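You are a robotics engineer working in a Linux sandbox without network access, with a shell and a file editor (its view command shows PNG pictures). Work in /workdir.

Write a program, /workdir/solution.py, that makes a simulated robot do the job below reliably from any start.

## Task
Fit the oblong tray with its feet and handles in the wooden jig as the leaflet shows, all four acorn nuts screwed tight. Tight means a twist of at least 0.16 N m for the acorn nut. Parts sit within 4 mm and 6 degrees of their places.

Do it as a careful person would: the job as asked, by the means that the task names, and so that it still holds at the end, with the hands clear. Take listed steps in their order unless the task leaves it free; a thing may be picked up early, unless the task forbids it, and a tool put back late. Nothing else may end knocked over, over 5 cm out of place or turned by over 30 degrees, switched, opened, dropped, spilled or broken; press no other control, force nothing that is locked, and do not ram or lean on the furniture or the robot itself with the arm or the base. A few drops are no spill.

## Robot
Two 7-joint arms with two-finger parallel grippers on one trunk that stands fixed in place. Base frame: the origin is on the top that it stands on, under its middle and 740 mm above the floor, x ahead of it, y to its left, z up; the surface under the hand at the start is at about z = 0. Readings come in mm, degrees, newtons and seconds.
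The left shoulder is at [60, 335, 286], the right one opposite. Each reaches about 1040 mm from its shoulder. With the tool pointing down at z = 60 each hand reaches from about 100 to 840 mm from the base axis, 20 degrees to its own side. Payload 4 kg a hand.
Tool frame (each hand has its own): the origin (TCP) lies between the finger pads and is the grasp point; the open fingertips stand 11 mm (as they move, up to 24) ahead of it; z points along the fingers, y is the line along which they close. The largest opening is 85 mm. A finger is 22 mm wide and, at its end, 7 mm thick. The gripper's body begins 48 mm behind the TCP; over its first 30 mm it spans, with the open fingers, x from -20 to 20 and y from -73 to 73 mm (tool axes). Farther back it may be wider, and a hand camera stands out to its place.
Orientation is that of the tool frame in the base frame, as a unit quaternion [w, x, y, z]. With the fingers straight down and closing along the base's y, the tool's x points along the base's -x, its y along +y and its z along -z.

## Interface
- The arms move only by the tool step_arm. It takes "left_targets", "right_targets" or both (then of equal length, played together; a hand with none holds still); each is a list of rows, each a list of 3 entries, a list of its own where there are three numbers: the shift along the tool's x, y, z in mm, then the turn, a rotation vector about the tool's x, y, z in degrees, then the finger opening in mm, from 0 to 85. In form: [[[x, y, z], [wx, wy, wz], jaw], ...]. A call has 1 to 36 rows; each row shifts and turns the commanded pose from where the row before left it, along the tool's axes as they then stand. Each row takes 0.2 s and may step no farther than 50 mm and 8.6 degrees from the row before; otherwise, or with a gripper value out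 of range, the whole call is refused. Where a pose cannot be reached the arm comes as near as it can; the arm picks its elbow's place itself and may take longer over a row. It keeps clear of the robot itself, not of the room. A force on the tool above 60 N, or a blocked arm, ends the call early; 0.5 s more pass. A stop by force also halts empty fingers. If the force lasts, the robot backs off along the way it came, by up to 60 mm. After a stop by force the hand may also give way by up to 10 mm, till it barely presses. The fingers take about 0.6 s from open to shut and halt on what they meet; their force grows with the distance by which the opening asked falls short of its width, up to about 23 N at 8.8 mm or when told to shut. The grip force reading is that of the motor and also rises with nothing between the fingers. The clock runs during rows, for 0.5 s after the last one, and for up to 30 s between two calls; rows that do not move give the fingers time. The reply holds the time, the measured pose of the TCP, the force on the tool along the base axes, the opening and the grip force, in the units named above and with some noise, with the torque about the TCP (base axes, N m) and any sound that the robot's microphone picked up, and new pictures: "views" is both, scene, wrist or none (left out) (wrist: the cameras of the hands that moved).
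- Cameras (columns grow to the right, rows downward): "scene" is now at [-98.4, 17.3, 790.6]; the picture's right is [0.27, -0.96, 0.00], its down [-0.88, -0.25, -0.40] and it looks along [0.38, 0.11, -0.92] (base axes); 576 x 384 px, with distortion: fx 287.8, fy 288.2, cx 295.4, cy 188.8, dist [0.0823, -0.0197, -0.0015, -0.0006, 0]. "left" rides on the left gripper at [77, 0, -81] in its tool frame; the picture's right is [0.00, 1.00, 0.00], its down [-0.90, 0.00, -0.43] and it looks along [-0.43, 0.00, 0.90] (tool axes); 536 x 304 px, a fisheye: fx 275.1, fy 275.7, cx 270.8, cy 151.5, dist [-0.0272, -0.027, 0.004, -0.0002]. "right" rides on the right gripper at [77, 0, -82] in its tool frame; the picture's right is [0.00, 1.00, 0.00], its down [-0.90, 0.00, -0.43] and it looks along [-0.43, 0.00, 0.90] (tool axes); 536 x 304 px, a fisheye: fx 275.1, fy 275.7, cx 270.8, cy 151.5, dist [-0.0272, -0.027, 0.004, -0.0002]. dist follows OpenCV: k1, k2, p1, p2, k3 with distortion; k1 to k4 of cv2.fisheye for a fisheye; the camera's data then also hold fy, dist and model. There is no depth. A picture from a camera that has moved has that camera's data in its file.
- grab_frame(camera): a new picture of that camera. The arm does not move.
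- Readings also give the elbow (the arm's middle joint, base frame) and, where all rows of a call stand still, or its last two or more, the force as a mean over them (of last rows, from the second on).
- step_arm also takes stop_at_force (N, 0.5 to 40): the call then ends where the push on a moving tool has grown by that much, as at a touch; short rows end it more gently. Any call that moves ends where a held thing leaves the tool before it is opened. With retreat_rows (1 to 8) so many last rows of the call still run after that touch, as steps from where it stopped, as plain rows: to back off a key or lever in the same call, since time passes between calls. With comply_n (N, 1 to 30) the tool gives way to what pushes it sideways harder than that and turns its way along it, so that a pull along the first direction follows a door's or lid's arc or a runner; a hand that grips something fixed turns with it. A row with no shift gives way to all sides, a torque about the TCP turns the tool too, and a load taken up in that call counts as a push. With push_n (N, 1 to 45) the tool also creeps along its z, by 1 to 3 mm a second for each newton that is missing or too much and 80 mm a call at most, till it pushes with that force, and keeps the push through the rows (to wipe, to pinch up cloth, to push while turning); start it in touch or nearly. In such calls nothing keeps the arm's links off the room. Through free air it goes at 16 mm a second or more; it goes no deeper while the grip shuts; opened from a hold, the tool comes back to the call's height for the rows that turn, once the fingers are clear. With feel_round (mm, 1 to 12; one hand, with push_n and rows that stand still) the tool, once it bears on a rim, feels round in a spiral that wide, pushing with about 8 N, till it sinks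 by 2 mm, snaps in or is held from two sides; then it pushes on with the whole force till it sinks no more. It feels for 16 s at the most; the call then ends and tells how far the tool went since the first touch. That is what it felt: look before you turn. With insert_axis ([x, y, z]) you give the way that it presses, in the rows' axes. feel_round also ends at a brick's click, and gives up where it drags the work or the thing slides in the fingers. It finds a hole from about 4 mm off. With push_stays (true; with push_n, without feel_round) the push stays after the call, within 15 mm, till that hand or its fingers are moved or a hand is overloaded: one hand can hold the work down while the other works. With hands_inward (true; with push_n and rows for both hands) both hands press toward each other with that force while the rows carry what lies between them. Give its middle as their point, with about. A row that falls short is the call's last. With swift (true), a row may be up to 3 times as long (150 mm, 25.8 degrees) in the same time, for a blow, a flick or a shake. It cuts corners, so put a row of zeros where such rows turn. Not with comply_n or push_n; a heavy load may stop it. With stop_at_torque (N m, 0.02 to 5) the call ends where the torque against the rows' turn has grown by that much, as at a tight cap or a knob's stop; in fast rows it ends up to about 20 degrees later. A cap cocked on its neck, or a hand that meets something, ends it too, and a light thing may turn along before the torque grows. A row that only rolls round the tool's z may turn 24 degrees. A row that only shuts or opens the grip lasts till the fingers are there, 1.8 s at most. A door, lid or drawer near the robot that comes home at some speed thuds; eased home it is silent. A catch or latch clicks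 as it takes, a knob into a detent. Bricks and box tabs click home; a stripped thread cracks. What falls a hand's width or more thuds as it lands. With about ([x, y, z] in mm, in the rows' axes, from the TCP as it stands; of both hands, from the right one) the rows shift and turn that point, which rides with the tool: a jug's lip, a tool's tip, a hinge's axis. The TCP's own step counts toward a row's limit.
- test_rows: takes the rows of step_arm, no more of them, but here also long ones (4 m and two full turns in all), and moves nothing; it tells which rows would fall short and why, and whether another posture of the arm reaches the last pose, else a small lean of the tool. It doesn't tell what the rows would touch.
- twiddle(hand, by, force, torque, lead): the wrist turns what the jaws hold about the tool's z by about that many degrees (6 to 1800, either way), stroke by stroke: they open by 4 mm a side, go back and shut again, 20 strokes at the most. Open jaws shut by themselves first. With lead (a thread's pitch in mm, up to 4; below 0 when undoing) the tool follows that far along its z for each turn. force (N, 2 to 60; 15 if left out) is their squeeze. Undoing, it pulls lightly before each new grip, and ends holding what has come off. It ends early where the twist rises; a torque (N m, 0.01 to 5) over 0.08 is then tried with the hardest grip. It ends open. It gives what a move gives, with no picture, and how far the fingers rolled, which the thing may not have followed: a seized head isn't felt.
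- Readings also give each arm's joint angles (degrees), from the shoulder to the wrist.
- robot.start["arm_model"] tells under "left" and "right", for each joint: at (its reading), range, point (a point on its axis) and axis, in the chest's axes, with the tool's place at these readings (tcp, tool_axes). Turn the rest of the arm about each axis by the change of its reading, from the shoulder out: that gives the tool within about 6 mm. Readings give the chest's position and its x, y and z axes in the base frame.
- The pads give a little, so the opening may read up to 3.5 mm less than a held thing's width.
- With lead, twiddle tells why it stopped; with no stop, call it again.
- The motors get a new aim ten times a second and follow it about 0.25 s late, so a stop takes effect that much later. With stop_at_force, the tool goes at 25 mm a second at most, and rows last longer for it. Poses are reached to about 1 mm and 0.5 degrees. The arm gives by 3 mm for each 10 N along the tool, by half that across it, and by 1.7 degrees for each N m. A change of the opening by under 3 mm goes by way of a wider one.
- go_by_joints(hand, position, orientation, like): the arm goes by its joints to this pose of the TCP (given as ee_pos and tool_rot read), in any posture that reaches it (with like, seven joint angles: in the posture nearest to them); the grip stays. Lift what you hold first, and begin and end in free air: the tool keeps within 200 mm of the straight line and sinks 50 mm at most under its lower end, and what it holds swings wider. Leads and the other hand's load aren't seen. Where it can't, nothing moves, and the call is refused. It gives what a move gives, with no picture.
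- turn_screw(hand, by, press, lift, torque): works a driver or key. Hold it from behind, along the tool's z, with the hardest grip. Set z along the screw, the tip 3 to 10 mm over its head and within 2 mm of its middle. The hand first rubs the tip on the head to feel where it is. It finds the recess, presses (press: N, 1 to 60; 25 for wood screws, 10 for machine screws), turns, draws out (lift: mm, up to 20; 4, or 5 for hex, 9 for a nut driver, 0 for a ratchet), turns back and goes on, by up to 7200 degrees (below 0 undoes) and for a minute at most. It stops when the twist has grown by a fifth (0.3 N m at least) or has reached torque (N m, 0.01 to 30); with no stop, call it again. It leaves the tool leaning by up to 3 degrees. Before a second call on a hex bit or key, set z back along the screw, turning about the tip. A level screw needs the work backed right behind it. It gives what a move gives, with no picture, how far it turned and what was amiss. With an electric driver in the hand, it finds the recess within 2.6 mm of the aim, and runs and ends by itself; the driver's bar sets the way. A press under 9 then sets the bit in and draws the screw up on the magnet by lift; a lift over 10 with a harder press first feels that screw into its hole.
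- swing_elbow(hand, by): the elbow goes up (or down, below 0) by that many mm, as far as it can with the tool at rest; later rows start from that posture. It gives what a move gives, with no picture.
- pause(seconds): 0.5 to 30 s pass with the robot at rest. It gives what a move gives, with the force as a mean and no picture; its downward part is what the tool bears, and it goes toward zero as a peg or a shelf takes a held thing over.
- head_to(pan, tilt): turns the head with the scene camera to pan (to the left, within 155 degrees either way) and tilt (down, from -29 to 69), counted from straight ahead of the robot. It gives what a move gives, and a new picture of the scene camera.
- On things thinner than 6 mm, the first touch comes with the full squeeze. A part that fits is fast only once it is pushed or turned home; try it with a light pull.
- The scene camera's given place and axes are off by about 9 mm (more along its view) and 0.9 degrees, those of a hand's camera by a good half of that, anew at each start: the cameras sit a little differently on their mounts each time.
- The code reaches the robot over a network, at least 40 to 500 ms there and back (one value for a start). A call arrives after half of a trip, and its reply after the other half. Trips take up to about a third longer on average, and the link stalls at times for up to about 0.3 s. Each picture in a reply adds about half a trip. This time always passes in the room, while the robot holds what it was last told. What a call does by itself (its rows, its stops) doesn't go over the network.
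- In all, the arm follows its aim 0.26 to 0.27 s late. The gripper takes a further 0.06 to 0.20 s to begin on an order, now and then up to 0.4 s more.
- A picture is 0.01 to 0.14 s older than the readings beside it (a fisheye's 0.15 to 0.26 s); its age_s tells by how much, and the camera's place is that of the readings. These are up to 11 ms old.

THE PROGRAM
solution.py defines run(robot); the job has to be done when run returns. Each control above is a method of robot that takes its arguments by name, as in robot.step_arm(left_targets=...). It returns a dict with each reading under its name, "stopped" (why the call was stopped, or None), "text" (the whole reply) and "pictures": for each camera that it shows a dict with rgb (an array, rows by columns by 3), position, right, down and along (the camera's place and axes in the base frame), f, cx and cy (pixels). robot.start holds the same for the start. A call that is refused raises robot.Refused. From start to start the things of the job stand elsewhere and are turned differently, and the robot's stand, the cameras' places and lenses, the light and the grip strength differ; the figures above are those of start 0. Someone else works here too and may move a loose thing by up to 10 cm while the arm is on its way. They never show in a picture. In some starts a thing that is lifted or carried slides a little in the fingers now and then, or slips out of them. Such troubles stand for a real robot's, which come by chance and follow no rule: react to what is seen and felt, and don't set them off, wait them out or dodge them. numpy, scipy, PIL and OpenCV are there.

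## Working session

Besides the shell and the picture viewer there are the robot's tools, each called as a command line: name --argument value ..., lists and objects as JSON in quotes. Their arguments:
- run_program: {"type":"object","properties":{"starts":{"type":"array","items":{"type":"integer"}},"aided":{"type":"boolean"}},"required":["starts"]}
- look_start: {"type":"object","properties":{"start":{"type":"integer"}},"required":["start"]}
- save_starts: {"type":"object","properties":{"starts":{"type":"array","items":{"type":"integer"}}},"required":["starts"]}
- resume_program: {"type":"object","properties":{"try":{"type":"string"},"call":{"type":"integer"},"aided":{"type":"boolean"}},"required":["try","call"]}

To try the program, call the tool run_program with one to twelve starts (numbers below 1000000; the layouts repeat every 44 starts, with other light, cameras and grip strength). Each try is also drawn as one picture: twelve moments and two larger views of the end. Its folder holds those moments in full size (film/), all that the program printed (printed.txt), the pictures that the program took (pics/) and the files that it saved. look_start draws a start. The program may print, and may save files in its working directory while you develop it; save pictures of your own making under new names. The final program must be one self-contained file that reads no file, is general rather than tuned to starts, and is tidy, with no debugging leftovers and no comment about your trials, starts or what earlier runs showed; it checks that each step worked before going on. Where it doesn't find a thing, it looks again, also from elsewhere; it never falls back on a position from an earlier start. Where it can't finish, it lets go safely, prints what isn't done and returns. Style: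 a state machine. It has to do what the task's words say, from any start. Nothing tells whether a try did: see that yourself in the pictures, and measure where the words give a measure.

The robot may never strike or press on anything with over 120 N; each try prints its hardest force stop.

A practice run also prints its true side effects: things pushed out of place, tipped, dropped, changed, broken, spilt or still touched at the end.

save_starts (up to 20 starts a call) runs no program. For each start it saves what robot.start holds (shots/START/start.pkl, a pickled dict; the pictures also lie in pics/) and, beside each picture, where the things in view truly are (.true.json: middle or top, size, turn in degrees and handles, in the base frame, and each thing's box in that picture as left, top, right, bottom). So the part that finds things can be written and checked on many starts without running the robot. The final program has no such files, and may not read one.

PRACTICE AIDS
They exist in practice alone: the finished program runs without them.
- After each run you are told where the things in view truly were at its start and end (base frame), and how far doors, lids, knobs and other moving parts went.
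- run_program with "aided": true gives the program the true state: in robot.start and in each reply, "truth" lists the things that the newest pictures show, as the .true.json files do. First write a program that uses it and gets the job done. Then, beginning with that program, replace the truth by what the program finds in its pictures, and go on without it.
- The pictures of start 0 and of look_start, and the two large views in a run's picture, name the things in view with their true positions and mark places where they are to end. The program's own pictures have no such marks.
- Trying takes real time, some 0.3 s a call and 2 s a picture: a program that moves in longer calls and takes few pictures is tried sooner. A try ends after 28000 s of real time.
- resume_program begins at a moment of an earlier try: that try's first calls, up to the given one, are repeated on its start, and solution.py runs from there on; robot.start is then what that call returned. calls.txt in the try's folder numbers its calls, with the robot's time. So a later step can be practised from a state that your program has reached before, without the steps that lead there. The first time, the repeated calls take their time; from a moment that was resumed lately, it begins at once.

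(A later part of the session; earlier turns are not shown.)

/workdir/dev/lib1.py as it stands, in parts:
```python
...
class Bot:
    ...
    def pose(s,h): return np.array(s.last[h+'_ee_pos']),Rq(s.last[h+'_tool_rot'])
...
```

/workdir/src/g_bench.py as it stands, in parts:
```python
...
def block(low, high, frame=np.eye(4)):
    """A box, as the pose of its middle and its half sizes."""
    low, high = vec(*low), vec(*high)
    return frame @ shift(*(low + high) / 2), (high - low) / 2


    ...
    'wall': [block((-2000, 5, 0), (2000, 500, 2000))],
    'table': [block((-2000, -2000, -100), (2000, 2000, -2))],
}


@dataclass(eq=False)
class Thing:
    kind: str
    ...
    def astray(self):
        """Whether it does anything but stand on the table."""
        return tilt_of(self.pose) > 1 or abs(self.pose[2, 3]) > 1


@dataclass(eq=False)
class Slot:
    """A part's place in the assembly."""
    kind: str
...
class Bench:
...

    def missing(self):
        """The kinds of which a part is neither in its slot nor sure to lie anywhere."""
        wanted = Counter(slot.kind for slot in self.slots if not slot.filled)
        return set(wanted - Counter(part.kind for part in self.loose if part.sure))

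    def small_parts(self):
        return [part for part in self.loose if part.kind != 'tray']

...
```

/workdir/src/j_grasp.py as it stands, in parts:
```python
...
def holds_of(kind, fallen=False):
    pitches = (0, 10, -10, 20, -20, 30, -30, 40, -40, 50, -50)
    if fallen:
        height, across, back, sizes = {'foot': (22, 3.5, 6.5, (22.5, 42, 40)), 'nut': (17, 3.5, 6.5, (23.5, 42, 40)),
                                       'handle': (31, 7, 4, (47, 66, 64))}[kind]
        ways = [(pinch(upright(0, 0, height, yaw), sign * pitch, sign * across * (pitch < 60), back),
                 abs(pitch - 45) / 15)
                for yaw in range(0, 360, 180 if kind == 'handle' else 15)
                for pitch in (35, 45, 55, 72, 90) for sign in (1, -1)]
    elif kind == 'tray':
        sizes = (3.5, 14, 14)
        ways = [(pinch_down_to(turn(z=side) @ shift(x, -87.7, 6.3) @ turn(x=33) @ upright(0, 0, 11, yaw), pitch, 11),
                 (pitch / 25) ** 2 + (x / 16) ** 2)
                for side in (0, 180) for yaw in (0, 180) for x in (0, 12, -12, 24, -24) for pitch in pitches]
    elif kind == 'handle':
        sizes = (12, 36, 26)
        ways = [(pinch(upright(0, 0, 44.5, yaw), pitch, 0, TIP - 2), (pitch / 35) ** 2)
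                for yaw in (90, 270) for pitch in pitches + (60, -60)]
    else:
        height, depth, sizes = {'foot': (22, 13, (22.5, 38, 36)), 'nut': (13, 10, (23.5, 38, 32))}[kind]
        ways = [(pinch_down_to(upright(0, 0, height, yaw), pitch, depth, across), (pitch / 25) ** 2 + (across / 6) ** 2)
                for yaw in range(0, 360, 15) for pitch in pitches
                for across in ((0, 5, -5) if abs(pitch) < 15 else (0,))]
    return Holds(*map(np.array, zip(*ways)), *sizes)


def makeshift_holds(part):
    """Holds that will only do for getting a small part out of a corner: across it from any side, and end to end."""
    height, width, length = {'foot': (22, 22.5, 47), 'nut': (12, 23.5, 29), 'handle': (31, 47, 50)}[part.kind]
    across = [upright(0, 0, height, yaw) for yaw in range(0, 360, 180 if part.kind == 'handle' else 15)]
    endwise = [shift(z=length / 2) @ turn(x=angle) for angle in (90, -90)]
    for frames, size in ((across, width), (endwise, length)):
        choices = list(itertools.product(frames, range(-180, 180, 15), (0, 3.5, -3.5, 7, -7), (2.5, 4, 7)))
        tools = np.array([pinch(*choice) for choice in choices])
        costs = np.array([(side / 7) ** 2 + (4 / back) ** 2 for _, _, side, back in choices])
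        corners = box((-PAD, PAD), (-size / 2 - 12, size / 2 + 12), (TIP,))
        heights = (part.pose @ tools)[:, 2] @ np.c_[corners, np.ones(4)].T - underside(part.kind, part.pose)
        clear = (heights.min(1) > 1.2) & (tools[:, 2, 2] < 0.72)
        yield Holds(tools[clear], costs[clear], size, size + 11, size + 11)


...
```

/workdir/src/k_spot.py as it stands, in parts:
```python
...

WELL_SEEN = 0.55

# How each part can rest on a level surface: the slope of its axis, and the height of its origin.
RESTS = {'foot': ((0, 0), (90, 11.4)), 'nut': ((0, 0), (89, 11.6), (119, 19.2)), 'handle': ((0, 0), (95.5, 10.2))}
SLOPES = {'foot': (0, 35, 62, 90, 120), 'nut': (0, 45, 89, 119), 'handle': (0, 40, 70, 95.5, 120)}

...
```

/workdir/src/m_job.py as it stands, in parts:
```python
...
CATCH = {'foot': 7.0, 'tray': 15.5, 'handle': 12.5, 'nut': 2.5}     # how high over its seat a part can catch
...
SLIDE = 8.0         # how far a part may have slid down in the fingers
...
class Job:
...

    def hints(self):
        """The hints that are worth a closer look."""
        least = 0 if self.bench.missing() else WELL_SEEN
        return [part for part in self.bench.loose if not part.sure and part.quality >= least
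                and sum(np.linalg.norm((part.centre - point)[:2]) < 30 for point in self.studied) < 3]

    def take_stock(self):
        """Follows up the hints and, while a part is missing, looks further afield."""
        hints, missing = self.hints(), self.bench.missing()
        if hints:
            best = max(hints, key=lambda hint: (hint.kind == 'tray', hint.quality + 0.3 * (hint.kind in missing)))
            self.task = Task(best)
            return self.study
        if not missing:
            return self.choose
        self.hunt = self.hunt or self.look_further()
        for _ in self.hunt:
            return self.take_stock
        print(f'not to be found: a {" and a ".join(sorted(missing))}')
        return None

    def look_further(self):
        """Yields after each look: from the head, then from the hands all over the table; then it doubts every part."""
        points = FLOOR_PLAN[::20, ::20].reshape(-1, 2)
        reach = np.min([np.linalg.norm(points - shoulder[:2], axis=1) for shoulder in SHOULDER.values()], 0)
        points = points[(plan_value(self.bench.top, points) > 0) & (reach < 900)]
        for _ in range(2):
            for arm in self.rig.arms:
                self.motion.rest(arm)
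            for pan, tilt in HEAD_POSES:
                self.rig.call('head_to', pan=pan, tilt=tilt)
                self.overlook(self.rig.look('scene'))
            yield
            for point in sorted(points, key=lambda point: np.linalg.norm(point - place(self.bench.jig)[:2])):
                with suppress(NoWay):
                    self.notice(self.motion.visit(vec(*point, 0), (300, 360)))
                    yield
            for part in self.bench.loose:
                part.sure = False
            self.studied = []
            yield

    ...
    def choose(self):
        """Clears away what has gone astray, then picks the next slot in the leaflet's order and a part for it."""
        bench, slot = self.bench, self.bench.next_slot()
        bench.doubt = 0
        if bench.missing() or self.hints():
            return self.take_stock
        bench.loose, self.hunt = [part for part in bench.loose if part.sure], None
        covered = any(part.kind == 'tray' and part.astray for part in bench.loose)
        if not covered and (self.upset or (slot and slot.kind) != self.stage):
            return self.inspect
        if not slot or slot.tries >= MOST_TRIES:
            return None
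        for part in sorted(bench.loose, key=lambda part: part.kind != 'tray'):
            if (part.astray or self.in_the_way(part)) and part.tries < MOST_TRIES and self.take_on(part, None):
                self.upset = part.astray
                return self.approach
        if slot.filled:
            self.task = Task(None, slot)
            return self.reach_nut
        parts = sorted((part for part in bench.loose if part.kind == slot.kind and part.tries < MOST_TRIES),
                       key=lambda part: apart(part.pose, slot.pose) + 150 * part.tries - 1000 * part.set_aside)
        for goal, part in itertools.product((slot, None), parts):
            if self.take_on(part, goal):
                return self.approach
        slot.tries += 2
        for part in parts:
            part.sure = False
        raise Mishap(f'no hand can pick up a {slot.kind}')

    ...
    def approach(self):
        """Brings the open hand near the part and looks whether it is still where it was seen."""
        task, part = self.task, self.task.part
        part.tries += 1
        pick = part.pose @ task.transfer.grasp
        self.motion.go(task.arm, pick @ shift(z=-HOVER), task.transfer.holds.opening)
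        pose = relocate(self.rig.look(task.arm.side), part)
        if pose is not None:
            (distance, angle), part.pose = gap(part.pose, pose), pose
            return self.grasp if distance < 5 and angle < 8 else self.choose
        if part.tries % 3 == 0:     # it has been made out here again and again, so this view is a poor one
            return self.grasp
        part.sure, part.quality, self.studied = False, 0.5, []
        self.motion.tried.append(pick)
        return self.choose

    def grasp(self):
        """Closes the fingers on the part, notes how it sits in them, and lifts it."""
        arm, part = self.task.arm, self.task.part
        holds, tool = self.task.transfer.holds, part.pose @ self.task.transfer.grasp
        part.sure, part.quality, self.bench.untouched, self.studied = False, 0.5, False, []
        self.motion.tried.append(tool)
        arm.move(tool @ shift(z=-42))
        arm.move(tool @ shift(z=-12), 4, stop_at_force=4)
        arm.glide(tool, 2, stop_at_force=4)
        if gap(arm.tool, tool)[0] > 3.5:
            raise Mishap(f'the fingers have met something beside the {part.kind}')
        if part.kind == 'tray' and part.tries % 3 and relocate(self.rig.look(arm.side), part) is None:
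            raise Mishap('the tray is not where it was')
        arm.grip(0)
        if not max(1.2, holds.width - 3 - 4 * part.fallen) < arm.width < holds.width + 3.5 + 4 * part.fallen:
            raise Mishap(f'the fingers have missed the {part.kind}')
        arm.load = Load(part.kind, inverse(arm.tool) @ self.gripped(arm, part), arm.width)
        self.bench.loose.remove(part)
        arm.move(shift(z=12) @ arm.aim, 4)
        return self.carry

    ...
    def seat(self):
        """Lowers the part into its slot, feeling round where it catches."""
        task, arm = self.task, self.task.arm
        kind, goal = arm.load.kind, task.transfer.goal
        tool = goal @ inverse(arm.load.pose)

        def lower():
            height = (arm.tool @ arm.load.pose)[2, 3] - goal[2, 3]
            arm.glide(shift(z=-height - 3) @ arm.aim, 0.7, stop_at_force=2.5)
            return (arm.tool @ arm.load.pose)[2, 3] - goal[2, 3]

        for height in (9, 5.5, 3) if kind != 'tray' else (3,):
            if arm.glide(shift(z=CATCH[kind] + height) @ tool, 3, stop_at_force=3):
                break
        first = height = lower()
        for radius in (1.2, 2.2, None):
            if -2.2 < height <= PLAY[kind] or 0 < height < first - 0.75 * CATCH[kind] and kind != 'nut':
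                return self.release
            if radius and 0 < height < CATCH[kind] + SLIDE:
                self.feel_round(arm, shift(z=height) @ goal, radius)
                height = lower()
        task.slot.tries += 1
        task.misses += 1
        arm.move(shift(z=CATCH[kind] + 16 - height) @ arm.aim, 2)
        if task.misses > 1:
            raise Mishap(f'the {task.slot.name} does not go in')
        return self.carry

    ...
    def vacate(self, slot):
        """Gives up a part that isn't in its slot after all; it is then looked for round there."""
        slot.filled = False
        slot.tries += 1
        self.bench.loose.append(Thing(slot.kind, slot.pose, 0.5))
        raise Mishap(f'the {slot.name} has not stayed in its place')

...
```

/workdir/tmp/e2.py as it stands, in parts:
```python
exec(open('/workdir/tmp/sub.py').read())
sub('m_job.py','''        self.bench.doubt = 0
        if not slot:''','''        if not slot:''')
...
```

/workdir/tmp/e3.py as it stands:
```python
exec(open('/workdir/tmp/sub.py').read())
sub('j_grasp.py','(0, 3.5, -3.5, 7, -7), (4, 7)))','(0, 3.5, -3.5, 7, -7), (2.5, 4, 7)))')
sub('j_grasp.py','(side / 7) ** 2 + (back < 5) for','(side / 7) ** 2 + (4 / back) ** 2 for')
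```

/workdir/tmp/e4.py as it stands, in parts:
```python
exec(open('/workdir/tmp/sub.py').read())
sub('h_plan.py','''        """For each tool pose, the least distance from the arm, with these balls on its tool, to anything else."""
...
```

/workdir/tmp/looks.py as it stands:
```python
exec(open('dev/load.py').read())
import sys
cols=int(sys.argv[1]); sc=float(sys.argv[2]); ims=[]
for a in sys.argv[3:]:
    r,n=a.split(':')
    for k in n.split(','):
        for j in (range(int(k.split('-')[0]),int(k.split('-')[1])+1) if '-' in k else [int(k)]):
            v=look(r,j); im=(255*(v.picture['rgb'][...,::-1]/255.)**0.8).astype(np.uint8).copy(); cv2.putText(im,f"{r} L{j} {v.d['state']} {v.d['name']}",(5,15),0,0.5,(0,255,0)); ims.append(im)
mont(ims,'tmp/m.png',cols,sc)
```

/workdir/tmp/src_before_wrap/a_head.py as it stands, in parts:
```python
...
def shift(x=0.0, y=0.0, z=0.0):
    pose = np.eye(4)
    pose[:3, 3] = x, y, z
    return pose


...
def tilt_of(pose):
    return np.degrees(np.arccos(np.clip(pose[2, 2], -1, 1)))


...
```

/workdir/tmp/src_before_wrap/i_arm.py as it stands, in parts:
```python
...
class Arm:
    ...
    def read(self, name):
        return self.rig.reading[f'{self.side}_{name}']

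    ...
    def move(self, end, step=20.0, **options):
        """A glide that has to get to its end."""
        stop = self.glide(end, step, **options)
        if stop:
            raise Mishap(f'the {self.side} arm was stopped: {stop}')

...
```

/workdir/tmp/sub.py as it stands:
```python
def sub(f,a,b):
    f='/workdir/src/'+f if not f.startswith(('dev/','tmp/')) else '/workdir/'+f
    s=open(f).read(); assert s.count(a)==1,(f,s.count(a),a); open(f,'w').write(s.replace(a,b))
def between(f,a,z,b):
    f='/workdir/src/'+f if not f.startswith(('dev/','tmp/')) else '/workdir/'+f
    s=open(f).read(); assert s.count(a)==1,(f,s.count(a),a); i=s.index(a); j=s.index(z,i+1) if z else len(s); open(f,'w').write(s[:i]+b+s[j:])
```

```bash
cd /workdir && cp -r src bak/src_0830 && cat > tmp/e1.py <<'EOF'
exec(open('/workdir/tmp/sub.py').read())
sub('j_grasp.py',"'handle': (31, 7, 4, (47, 66, 64))","'handle': (31, 7, 4, (50.5, 66, 64))")
sub('j_grasp.py',"'handle': (31, 47, 50)}","'handle': (31, 50.5, 50)}")
sub('k_spot.py',"WELL_SEEN = 0.55\n\n","")
sub('g_bench.py','''@dataclass(eq=False)
class Thing:''','''WELL_SEEN = 0.55


@dataclass(eq=False)
class Thing:''')
sub('g_bench.py',"""    'table': [block((-2000, -2000, -100), (2000, 2000, -2))],
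}


WELL""","""    'table': [block((-2000, -2000, -100), (2000, 2000, -2))],
}
WELL""")
sub('g_bench.py','''        return tilt_of(self.pose) > 1 or abs(self.pose[2, 3]) > 1
''','''        return tilt_of(self.pose) > 1 or abs(self.pose[2, 3]) > 1

    def question(self):
        """Makes it a hint again, and one that is sure to be followed up."""
        self.sure, self.quality = False, WELL_SEEN
''')
between('g_bench.py','    def missing(self):','    def small_parts','''    def balance(self):
        """For each kind, by how many the loose parts that are sure outnumber the empty slots."""
        counts = Counter(part.kind for part in self.loose if part.sure)
        counts.subtract(slot.kind for slot in self.slots if not slot.filled)
        return counts

    def missing(self):
        return {kind for kind, count in self.balance().items() if count < 0}

''')
between('m_job.py','    def hints(self):','    def take_stock','''    def times_studied(self, part):
        return sum(np.linalg.norm((part.centre - point)[:2]) < 30 for point in self.studied)

    def hints(self):
        """The hints that are worth a closer look; if a kind has one too many, one has been moved and all are in doubt."""
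        balance = self.bench.balance()
        for part in self.bench.loose:
            if part.sure and balance[part.kind] > 0 and not self.times_studied(part):
                part.question()
        least = 0 if self.bench.missing() else WELL_SEEN
        return [part for part in self.bench.loose
                if not part.sure and part.quality >= least and self.times_studied(part) < 3]

''')
sub('m_job.py','''            for part in self.bench.loose:
                part.sure = False
''','''            for part in self.bench.loose:
                part.question()
''')
sub('m_job.py','''        for part in parts:
            part.sure = False
''','''        for part in parts:
            part.question()
''')
sub('m_job.py','''        part.sure, part.quality, self.studied = False, 0.5, []
''','''        part.question()
        self.studied = []
''')
sub('m_job.py','''        part.sure, part.quality, self.bench.untouched, self.studied = False, 0.5, False, []
''','''        part.question()
        self.bench.untouched, self.studied = False, []
''')
sub('m_job.py',"Thing(slot.kind, slot.pose, 0.5)","Thing(slot.kind, slot.pose, WELL_SEEN)")
sub('m_job.py','''        arm.move(shift(z=CATCH[kind] + 16 - height) @ arm.aim, 2)
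        if task.misses > 1:
''','''        arm.move(shift(z=max(CATCH[kind] + 16 - height, 16)) @ arm.aim, 2)
        taken = kind != 'tray' and height > CATCH[kind] + SLIDE + 4
        if taken:
            self.bench.loose.append(Thing(kind, goal, WELL_SEEN))
        if taken or task.misses > 1:
''')
EOF
python3 tmp/e1.py && cat tmp/sub.py && cat tmp/d8.py && grep -n "examine\|HARNESS\|^[a-z]" runs/033_start62/log.txt | head -60
```

```text
def sub(f,a,b):
    f='/workdir/src/'+f if not f.startswith(('dev/','tmp/')) else '/workdir/'+f
    s=open(f).read(); assert s.count(a)==1,(f,s.count(a),a); open(f,'w').write(s.replace(a,b))
def between(f,a,z,b):
    f='/workdir/src/'+f if not f.startswith(('dev/','tmp/')) else '/workdir/'+f
    s=open(f).read(); assert s.count(a)==1,(f,s.count(a),a); i=s.index(a); j=s.index(z,i+1) if z else len(s); open(f,'w').write(s[:i]+b+s[j:])
exec(open('dev/load.py').read())
ims=[]
for ns in ([74,75,76],[77,78,79],[80,81,82],[83,84,85]):
    views=[look('033_start62',n) for n in ns]; bench=views[0].bench; point=vec(340,54,54)
    hint=[p for p in look('033_start62',83).bench.loose if p.kind=='handle'][0]
    evidences = [unclaimed(evidence_of(view, bench), view.lens, bench) for view in views]
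    blobs = [blob for blob in map(blob_near, views, evidences, itertools.repeat(point)) if blob]
    ims+=[cv2.cvtColor(((e+1)*127).astype(np.uint8),cv2.COLOR_GRAY2BGR) for e in evidences]
    print(ns,len(blobs))
    for kind,pose in [('handle',hint.pose)]+rough_poses(blobs,point)[:5]:
        found = fit(kind, pose, views, (5, 5, 5, 15, 15, 15), (5, 3, 2, 1.5, 1.5))
        gains, purities, _ = zip(*[agreement(evidence, view.lens, kind, found.pose) for evidence, view in zip(evidences, views)])
        print('  ',kind,ps(found.pose),f'm{found.match:.2f} snug{found.snug:.2f}',np.round(gains),np.round(purities,2))
mont(ims,'tmp/m.png',3,0.8)
36:      fit examine_tray L17 tray (359.0 433.9 0.0 y178.6 t0.0) m0.90 s0.89 d[ 0.1 -0.1  0.   0.   0.   0.1] err[0.0 -0.1 -0.4 y-0.4 T0 z0]
37:      examine_tray L[17, 18] -> tray (359.0 433.9 0.0 y178.6 t0.0) q0.93 err[0.0 -0.1 -0.4 y-0.4 T0 z0]
91:HARNESS drop foot at (284.5 -60.5 69.7 y20.0 t0.2) row 8/12 width 0.0
92:the foot has slipped out of the fingers
99:      examine L[30, 31] at [285. -61.  24.] -> foot (259.8 -67.1 9.6 y112.8 t88.9) q0.76 err[0.3 -0.3 -1.9 y21.8 T90 z0]
132:      examine L[36, 37] at [ 306. -136.   10.] -> foot (330.9 -135.0 11.4 y-178.6 t90.0) q0.86 err[0.4 -0.6 -0.6 y0.4 T90 z0]
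166:      examine L[42, 43] at [ 337. -360.   23.] -> foot (338.1 -359.2 0.0 y43.3 t0.0) q0.87 err[1.1 -0.2 -0.5 y1.3 T0 z0]
207:HARNESS drop foot at (383.2 47.7 35.6 y0.1 t0.2) row 12/12 width 5.6
208:the foot has slipped out of the fingers
213:      examine L[51, 52] at [383.  47.  42.] -> foot (382.9 48.2 10.9 y90.3 t1.5) q0.81 err[0.6 -0.3 -0.7 y0.3 T0 z11]
248:      examine L[58, 59] at [ 367. -106.   14.] -> nut (367.4 -105.6 0.0 y-2.2 t0.0) q0.98 err[1.4 -0.6 -0.5 y0.0 T0 z0]
250:      examine L[58, 59, 60] at [ 367. -106.   14.] -> nut (367.6 -105.7 0.0 y2.6 t0.0) q0.95 err[1.6 -0.7 -0.5 y0.0 T0 z0]
307:HARNESS drop handle at (349.3 13.5 113.2 y95.9 t0.1) row 8/10 width 0.2
308:the handle has slipped out of the fingers
313:      examine L[74, 75] at [349.  13.  70.] -> NONE
314:      examine L[74, 75, 76] at [349.  13.  70.] -> NONE
320:      examine L[77, 78] at [339.  53.  54.] -> NONE
321:      examine L[77, 78, 79] at [339.  53.  54.] -> NONE
328:      examine L[80, 81] at [340.  54.  54.] -> NONE
329:      examine L[80, 81, 82] at [340.  54.  54.] -> NONE
336:      examine L[83, 84] at [340.  54.  54.] -> NONE
337:      examine L[83, 84, 85] at [340.  54.  54.] -> NONE
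356:      examine L[95, 96] at [356. -30.   8.] -> NONE
357:      examine L[95, 96, 97] at [356. -30.   8.] -> NONE
363:      examine L[98, 99] at [354.  -8.  14.] -> NONE
364:      examine L[98, 99, 100] at [354.  -8.  14.] -> NONE
380:      examine L[105, 106] at [221.  61.  60.] -> NONE
381:      examine L[105, 106, 107] at [221.  61.  60.] -> NONE
392:      examine L[110, 111] at [218. 227.  60.] -> NONE
393:      examine L[110, 111, 112] at [218. 227.  60.] -> NONE
399:      examine L[113, 114] at [381. -24.   8.] -> NONE
401:      examine L[113, 114, 115] at [381. -24.   8.] -> NONE
408:      examine L[116, 117] at [285. -14.  60.] -> NONE
409:      examine L[116, 117, 118] at [285. -14.  60.] -> NONE
417:      examine L[119, 120] at [339.  -4.  14.] -> NONE
419:      examine L[119, 120, 121] at [339.  -4.  14.] -> NONE
425:      examine L[122, 123] at [388.   1.  60.] -> NONE
427:      examine L[122, 123, 124] at [388.   1.  60.] -> NONE
434:      examine L[125, 126] at [367.  36.  60.] -> NONE
435:      examine L[125, 126, 127] at [367.  36.  60.] -> NONE
448:      examine L[130, 131] at [253. 297.  60.] -> NONE
449:      examine L[130, 131, 132] at [253. 297.  60.] -> NONE
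455:      examine L[133, 134] at [336. -38.  24.] -> NONE
457:      examine L[133, 134, 135] at [336. -38.  24.] -> NONE
463:      examine L[136, 137] at [275. -11.  60.] -> NONE
464:      examine L[136, 137, 138] at [275. -11.  60.] -> NONE
472:      examine L[139, 140] at [235.  32.  60.] -> NONE
473:      examine L[139, 140, 141] at [235.  32.  60.] -> NONE
483:      examine L[144, 145] at [282. -10.  60.] -> NONE
484:      examine L[144, 145, 146] at [282. -10.  60.] -> NONE
497:      examine L[149, 150] at [395. 301.  60.] -> NONE
498:      examine L[149, 150, 151] at [395. 301.  60.] -> NONE
505:      examine L[152, 153] at [395. -11.  12.] -> NONE
506:      examine L[152, 153, 154] at [395. -11.  12.] -> NONE
519:      examine L[157, 158] at [432. 273.  60.] -> NONE
520:      examine L[157, 158, 159] at [432. 273.  60.] -> NONE
607:      examine L[193, 194] at [ 205. -230.   14.] -> nut (205.7 -229.7 0.0 y-1.7 t0.0) q0.96 err[0.7 -0.7 -0.5 y0.0 T0 z0]
609:      examine L[193, 194, 195] at [ 205. -230.   14.] -> nut (205.5 -229.5 0.0 y-0.3 t0.0) q0.97 err[0.5 -0.5 -0.5 y0.0 T0 z0]
616:      examine L[196, 197] at [ 344. -273.   14.] -> nut (343.2 -273.4 0.0 y-2.4 t0.0) q0.99 err[0.2 -0.4 -0.5 y-0.0 T0 z0]
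618:      examine L[196, 197, 198] at [ 344. -273.   14.] -> nut (343.4 -273.2 0.0 y-0.0 t0.0) q0.96 err[0.4 -0.2 -0.5 y-0.0 T0 z0]
```

```bash
cd /workdir && python3 tmp/d8.py && cp tmp/m.png tmp/m_ev.png && python3 tmp/looks.py 3 0.8 033_start62:74-85 && cat src/d_view.py
```

```text
[74, 75, 76] 3
   handle [342.49  30.27  55.08] yaw -85.16 tilt 95.15 m0.59 snug0.42 [-300. 1783.  604.] [-0.12  0.58  0.18]
   handle [343.12  27.53 139.08] yaw -14.41 tilt 93.69 m0.17 snug0.13 [ -958. -2268. -4149.] [-0.15 -0.34 -0.47]
[77, 78, 79] 3
   handle [342.38  30.09  55.82] yaw -83.08 tilt 96.73 m0.57 snug0.41 [ -153.  2042. -1116.] [-0.04  0.55 -0.35]
   handle [343.59  38.87 156.3 ] yaw -104.24 tilt 108.95 m0.09 snug0.07 [-3781. -1965. -1265.] [-0.42 -0.17 -0.04]
   handle [338.31  11.   157.49] yaw 79.85 tilt 46.03 m0.11 snug0.10 [-2926. -1173. -3134.] [-0.38 -0.09 -0.24]
[80, 81, 82] 3
   handle [341.96  29.87  56.14] yaw -84.93 tilt 95.91 m0.59 snug0.45 [1756.  -78. 2224.] [ 0.5  -0.02  0.58]
   handle [338.47  44.75  53.23] yaw -54.14 tilt 98.11 m0.10 snug0.07 [-2389.  -695. -1646.] [-0.67 -0.31 -0.43]
[83, 84, 85] 2
   handle [342.54  30.26  55.08] yaw -83.05 tilt 96.17 m0.57 snug0.41 [  192. -1077.  2132.] [ 0.07 -0.35  0.57]
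   handle [342.51  30.28  55.03] yaw -82.73 tilt 96.12 m0.57 snug0.41 [  179. -1081.  2132.] [ 0.07 -0.35  0.57]


# ---------------------------------------------------------------- pictures

TABLE_WOOD = vec(120, 91, 71)


class Lens:
    """A camera at the moment of a picture; `mount` is the twist that corrects its given place."""

    def __init__(self, picture, mount=np.zeros(6)):
        left, _, right = np.linalg.svd(np.array([picture[k] for k in ('right', 'down', 'along')], float).T)
        given = shift(*picture['position'])
        given[:3, :3] = left @ right
        self.pose = given @ shift(*mount[:3]) @ turn(*mount[3:])
        self.focal = vec(picture['f'], picture.get('fy', picture['f']))
        self.centre = vec(picture['cx'], picture['cy'])
        self.dist = np.r_[picture.get('dist', []), np.zeros(5)]
        self.fisheye = picture.get('model') == 'fisheye'
        self.height, self.width = picture['rgb'].shape[:2]

    def project(self, points):
        local = (np.asarray(points, float) - self.pose[:3, 3]) @ self.pose[:3, :3]
        k = self.dist
        if self.fisheye:
            radius = np.hypot(local[..., 0], local[..., 1]) + 1e-9
            angle = np.minimum(np.arctan2(radius, local[..., 2]), 1.4)
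            square = angle ** 2
            bent = angle * (1 + square * (k[0] + square * (k[1] + square * (k[2] + square * k[3]))))
            return local[..., :2] * (bent / radius)[..., None] * self.focal + self.centre
        depth = np.maximum(local[..., 2], np.hypot(local[..., 0], local[..., 1]) / 2 + 1e-9)
        x, y = local[..., 0] / depth, local[..., 1] / depth
        square = x * x + y * y
        gain = 1 + square * (k[0] + square * (k[1] + square * k[4]))
        bent = np.stack([x * gain + 2 * k[2] * x * y + k[3] * (square + 2 * x * x),
                         y * gain + 2 * k[3] * x * y + k[2] * (square + 2 * y * y)], -1)
        return bent * self.focal + self.centre

    def rays(self, pixels):
        flat = (np.asarray(pixels, float) - self.centre) / self.focal
        bent = np.linalg.norm(flat, axis=-1) + 1e-12
        k = self.dist
        terms = k[:4] if self.fisheye else k[[0, 1, 4]]
        plain = bent
        for _ in range(12):
            plain = bent / (1 + sum(term * plain ** (2 * n + 2) for n, term in enumerate(terms)))
        angle = plain if self.fisheye else np.arctan(plain)
        local = np.concatenate([flat * (np.sin(angle) / bent)[..., None], np.cos(angle)[..., None]], -1)
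        return local @ self.pose[:3, :3].T

    def on_level(self, pixels, z):
        """Where the pixels' rays meet the level plane at height z."""
        rays = self.rays(pixels)
        return self.pose[:3, 3] + rays * ((z - self.pose[2, 3]) / np.minimum(rays[..., 2], -1e-3))[..., None]


def ramp(values, start, end):
    return np.clip((values - start) / (end - start), 0, 1)


def table_colour(picture):
    """The colour of the table's wood: the reddest of the common colours in front of the robot."""
    colours = cv2.blur(picture['rgb'].astype(np.float32), (3, 3))[::3, ::3] + 1
    rows, columns = np.indices(colours.shape[:2]) * 3
    ground = Lens(picture).on_level(np.stack([columns, rows], -1), 0)
    hues = colours[..., 1:] / colours[..., :2]
    brown = (np.all((hues > 0.6) & (hues < 0.92), -1) & (colours[..., 0] > 45)
             & np.all(np.abs(ground[..., :2] - (350, 0)) < 480, -1))
    if np.count_nonzero(brown) < 100:
        return TABLE_WOOD
    colours, hues = colours[brown], hues[brown]
    near = hues[:, 0] < np.percentile(hues[:, 0], 15) + 0.05
    for _ in range(6):
        near = np.all(np.abs(hues - np.median(hues[near], 0)) < 0.05, 1)
    return colours[near].mean(0)


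class View:
    """A picture, with its colours judged against the table's and with the robot masked out."""

    def __init__(self, picture, camera, balls, blocks):
        self.picture, self.camera = picture, camera
        self.smooth = cv2.GaussianBlur((picture['rgb'] * (TABLE_WOOD / camera.wood)).astype(np.float32), (0, 0), 0.6)
        self.contrasts = {}
        self.refocus()
        lens = self.lens
        hidden = np.zeros(self.smooth.shape[:2], np.uint8)
        if lens.fisheye:
            hidden[:] = 1
            cv2.circle(hidden, tuple(int(c) for c in lens.centre), int(0.97 * lens.focal[0]), 0, -1)
        sight = unit(balls[:, :3] - place(lens.pose))
        across = unit(np.cross(sight, (0.1, 0.2, 1.0)))
        angles = np.linspace(0, 2 * np.pi, 12, endpoint=False)[:, None]
        rims = balls[:, None, :3] + balls[:, None, 3:] * (across[:, None] * np.cos(angles)
                                                          + np.cross(sight, across)[:, None] * np.sin(angles))
        for points in list(rims[sight @ lens.pose[:3, 2] > 0.35]) + blocks:
            cv2.fillConvexPoly(hidden, cv2.convexHull(np.round(lens.project(points)).astype(np.int32)), 1)
        self.clear = cv2.dilate(hidden, np.ones((3, 3), np.uint8)) == 0
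        self.clear[[0, 1, -2, -1]] = self.clear[:, [0, 1, -2, -1]] = False

    def refocus(self):
        self.lens = Lens(self.picture, self.camera.mount)

    @cached_property
    def tones(self):
        """How much greener, bluer and lighter than the table each pixel is, as logarithms."""
        logs = np.log((self.smooth + 4) / (TABLE_WOOD + 4).astype(np.float32))
        return logs[..., 1] - logs[..., 0], logs[..., 2] - logs[..., 1], logs[..., 1]

    def likeness(self, stuff):
        """From 0 to 1 for each pixel: how much it looks like that stuff."""
        green, blue, light = self.tones
        if stuff == 'wood':
            return ramp(np.abs(green), 0.12, 0.07) * ramp(np.abs(blue), 0.16, 0.09)
        if stuff == 'pine':
            return ramp(green, 0.14, 0.09) * ramp(blue, -0.05, -0.11) * ramp(blue, -0.4, -0.3) * ramp(light, -0.1, 0.15)
        if stuff == 'steel':
            return ramp(green, 0.07, 0.13)
        if stuff == 'paper':
            return ramp(green, 0.08, 0.15) * ramp(light, 0.1, 0.45)
        if stuff == 'glare':
            return ramp(green, 0.06, 0.14) * ramp(light, 0.3, 0.5)
        if stuff == 'speck':
            return ramp(np.hypot(np.maximum(green, 0), np.minimum(blue, 0)), 0.1, 0.26)
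        if stuff == 'bare brass':
            return ramp(blue, -0.38, -0.58)
        return ramp(blue, -0.22, -0.46)     # brass

    def share_round(self, image, size):
        """The image's mean over the clear pixels in a square round each pixel."""
        clear = self.clear.astype(np.float32)
        return cv2.blur(image * clear, (size, size)) / (cv2.blur(clear, (size, size)) + 0.01)

    @cached_property
    def washed_out(self):
        return (self.picture['rgb'].min(-1) > 235).astype(np.float32)

    def contrast(self, kind):
        """An image that is higher on that kind of thing than around it."""
        group = kind if kind in ('jig', 'tray', 'holes', 'leaflet') else 'part'
        if group not in self.contrasts:
            green, blue, light = self.tones
            if group == 'jig':
                image = self.smooth.mean(-1) / 80 * (1 - self.likeness('steel'))
            elif group == 'tray':
                image = np.maximum(ramp(green - blue, 0.08, 0.25), self.likeness('steel'))
            elif group == 'holes':
                image = ramp(green, 0.03, 0.2) + 0.6 * light
            elif group == 'leaflet':
                image = self.likeness('paper')
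            else:
                off_tray = ramp(self.share_round(self.likeness('steel'), int(self.lens.focal[0] / 3)), 0.4, 0.25)
                image = np.maximum(self.likeness('brass'), self.likeness('glare') * off_tray)
            self.contrasts[group] = image
        return self.contrasts[group]

    def sharpness(self, point):
        """Pixels for each mm at that point."""
        return self.lens.focal[0] / np.linalg.norm(point - place(self.lens.pose))

    def sample(self, image, points):
        """The image at the points' pixels; 0 where they aren't to be seen."""
        pixels = self.lens.project(points).astype(np.float32)
        return cv2.remap((image * self.clear).astype(np.float32), pixels[..., 0], pixels[..., 1], cv2.INTER_LINEAR)


@dataclass
class Camera:
    wood: np.ndarray
    mount: np.ndarray = field(default_factory=lambda: np.zeros(6))
```

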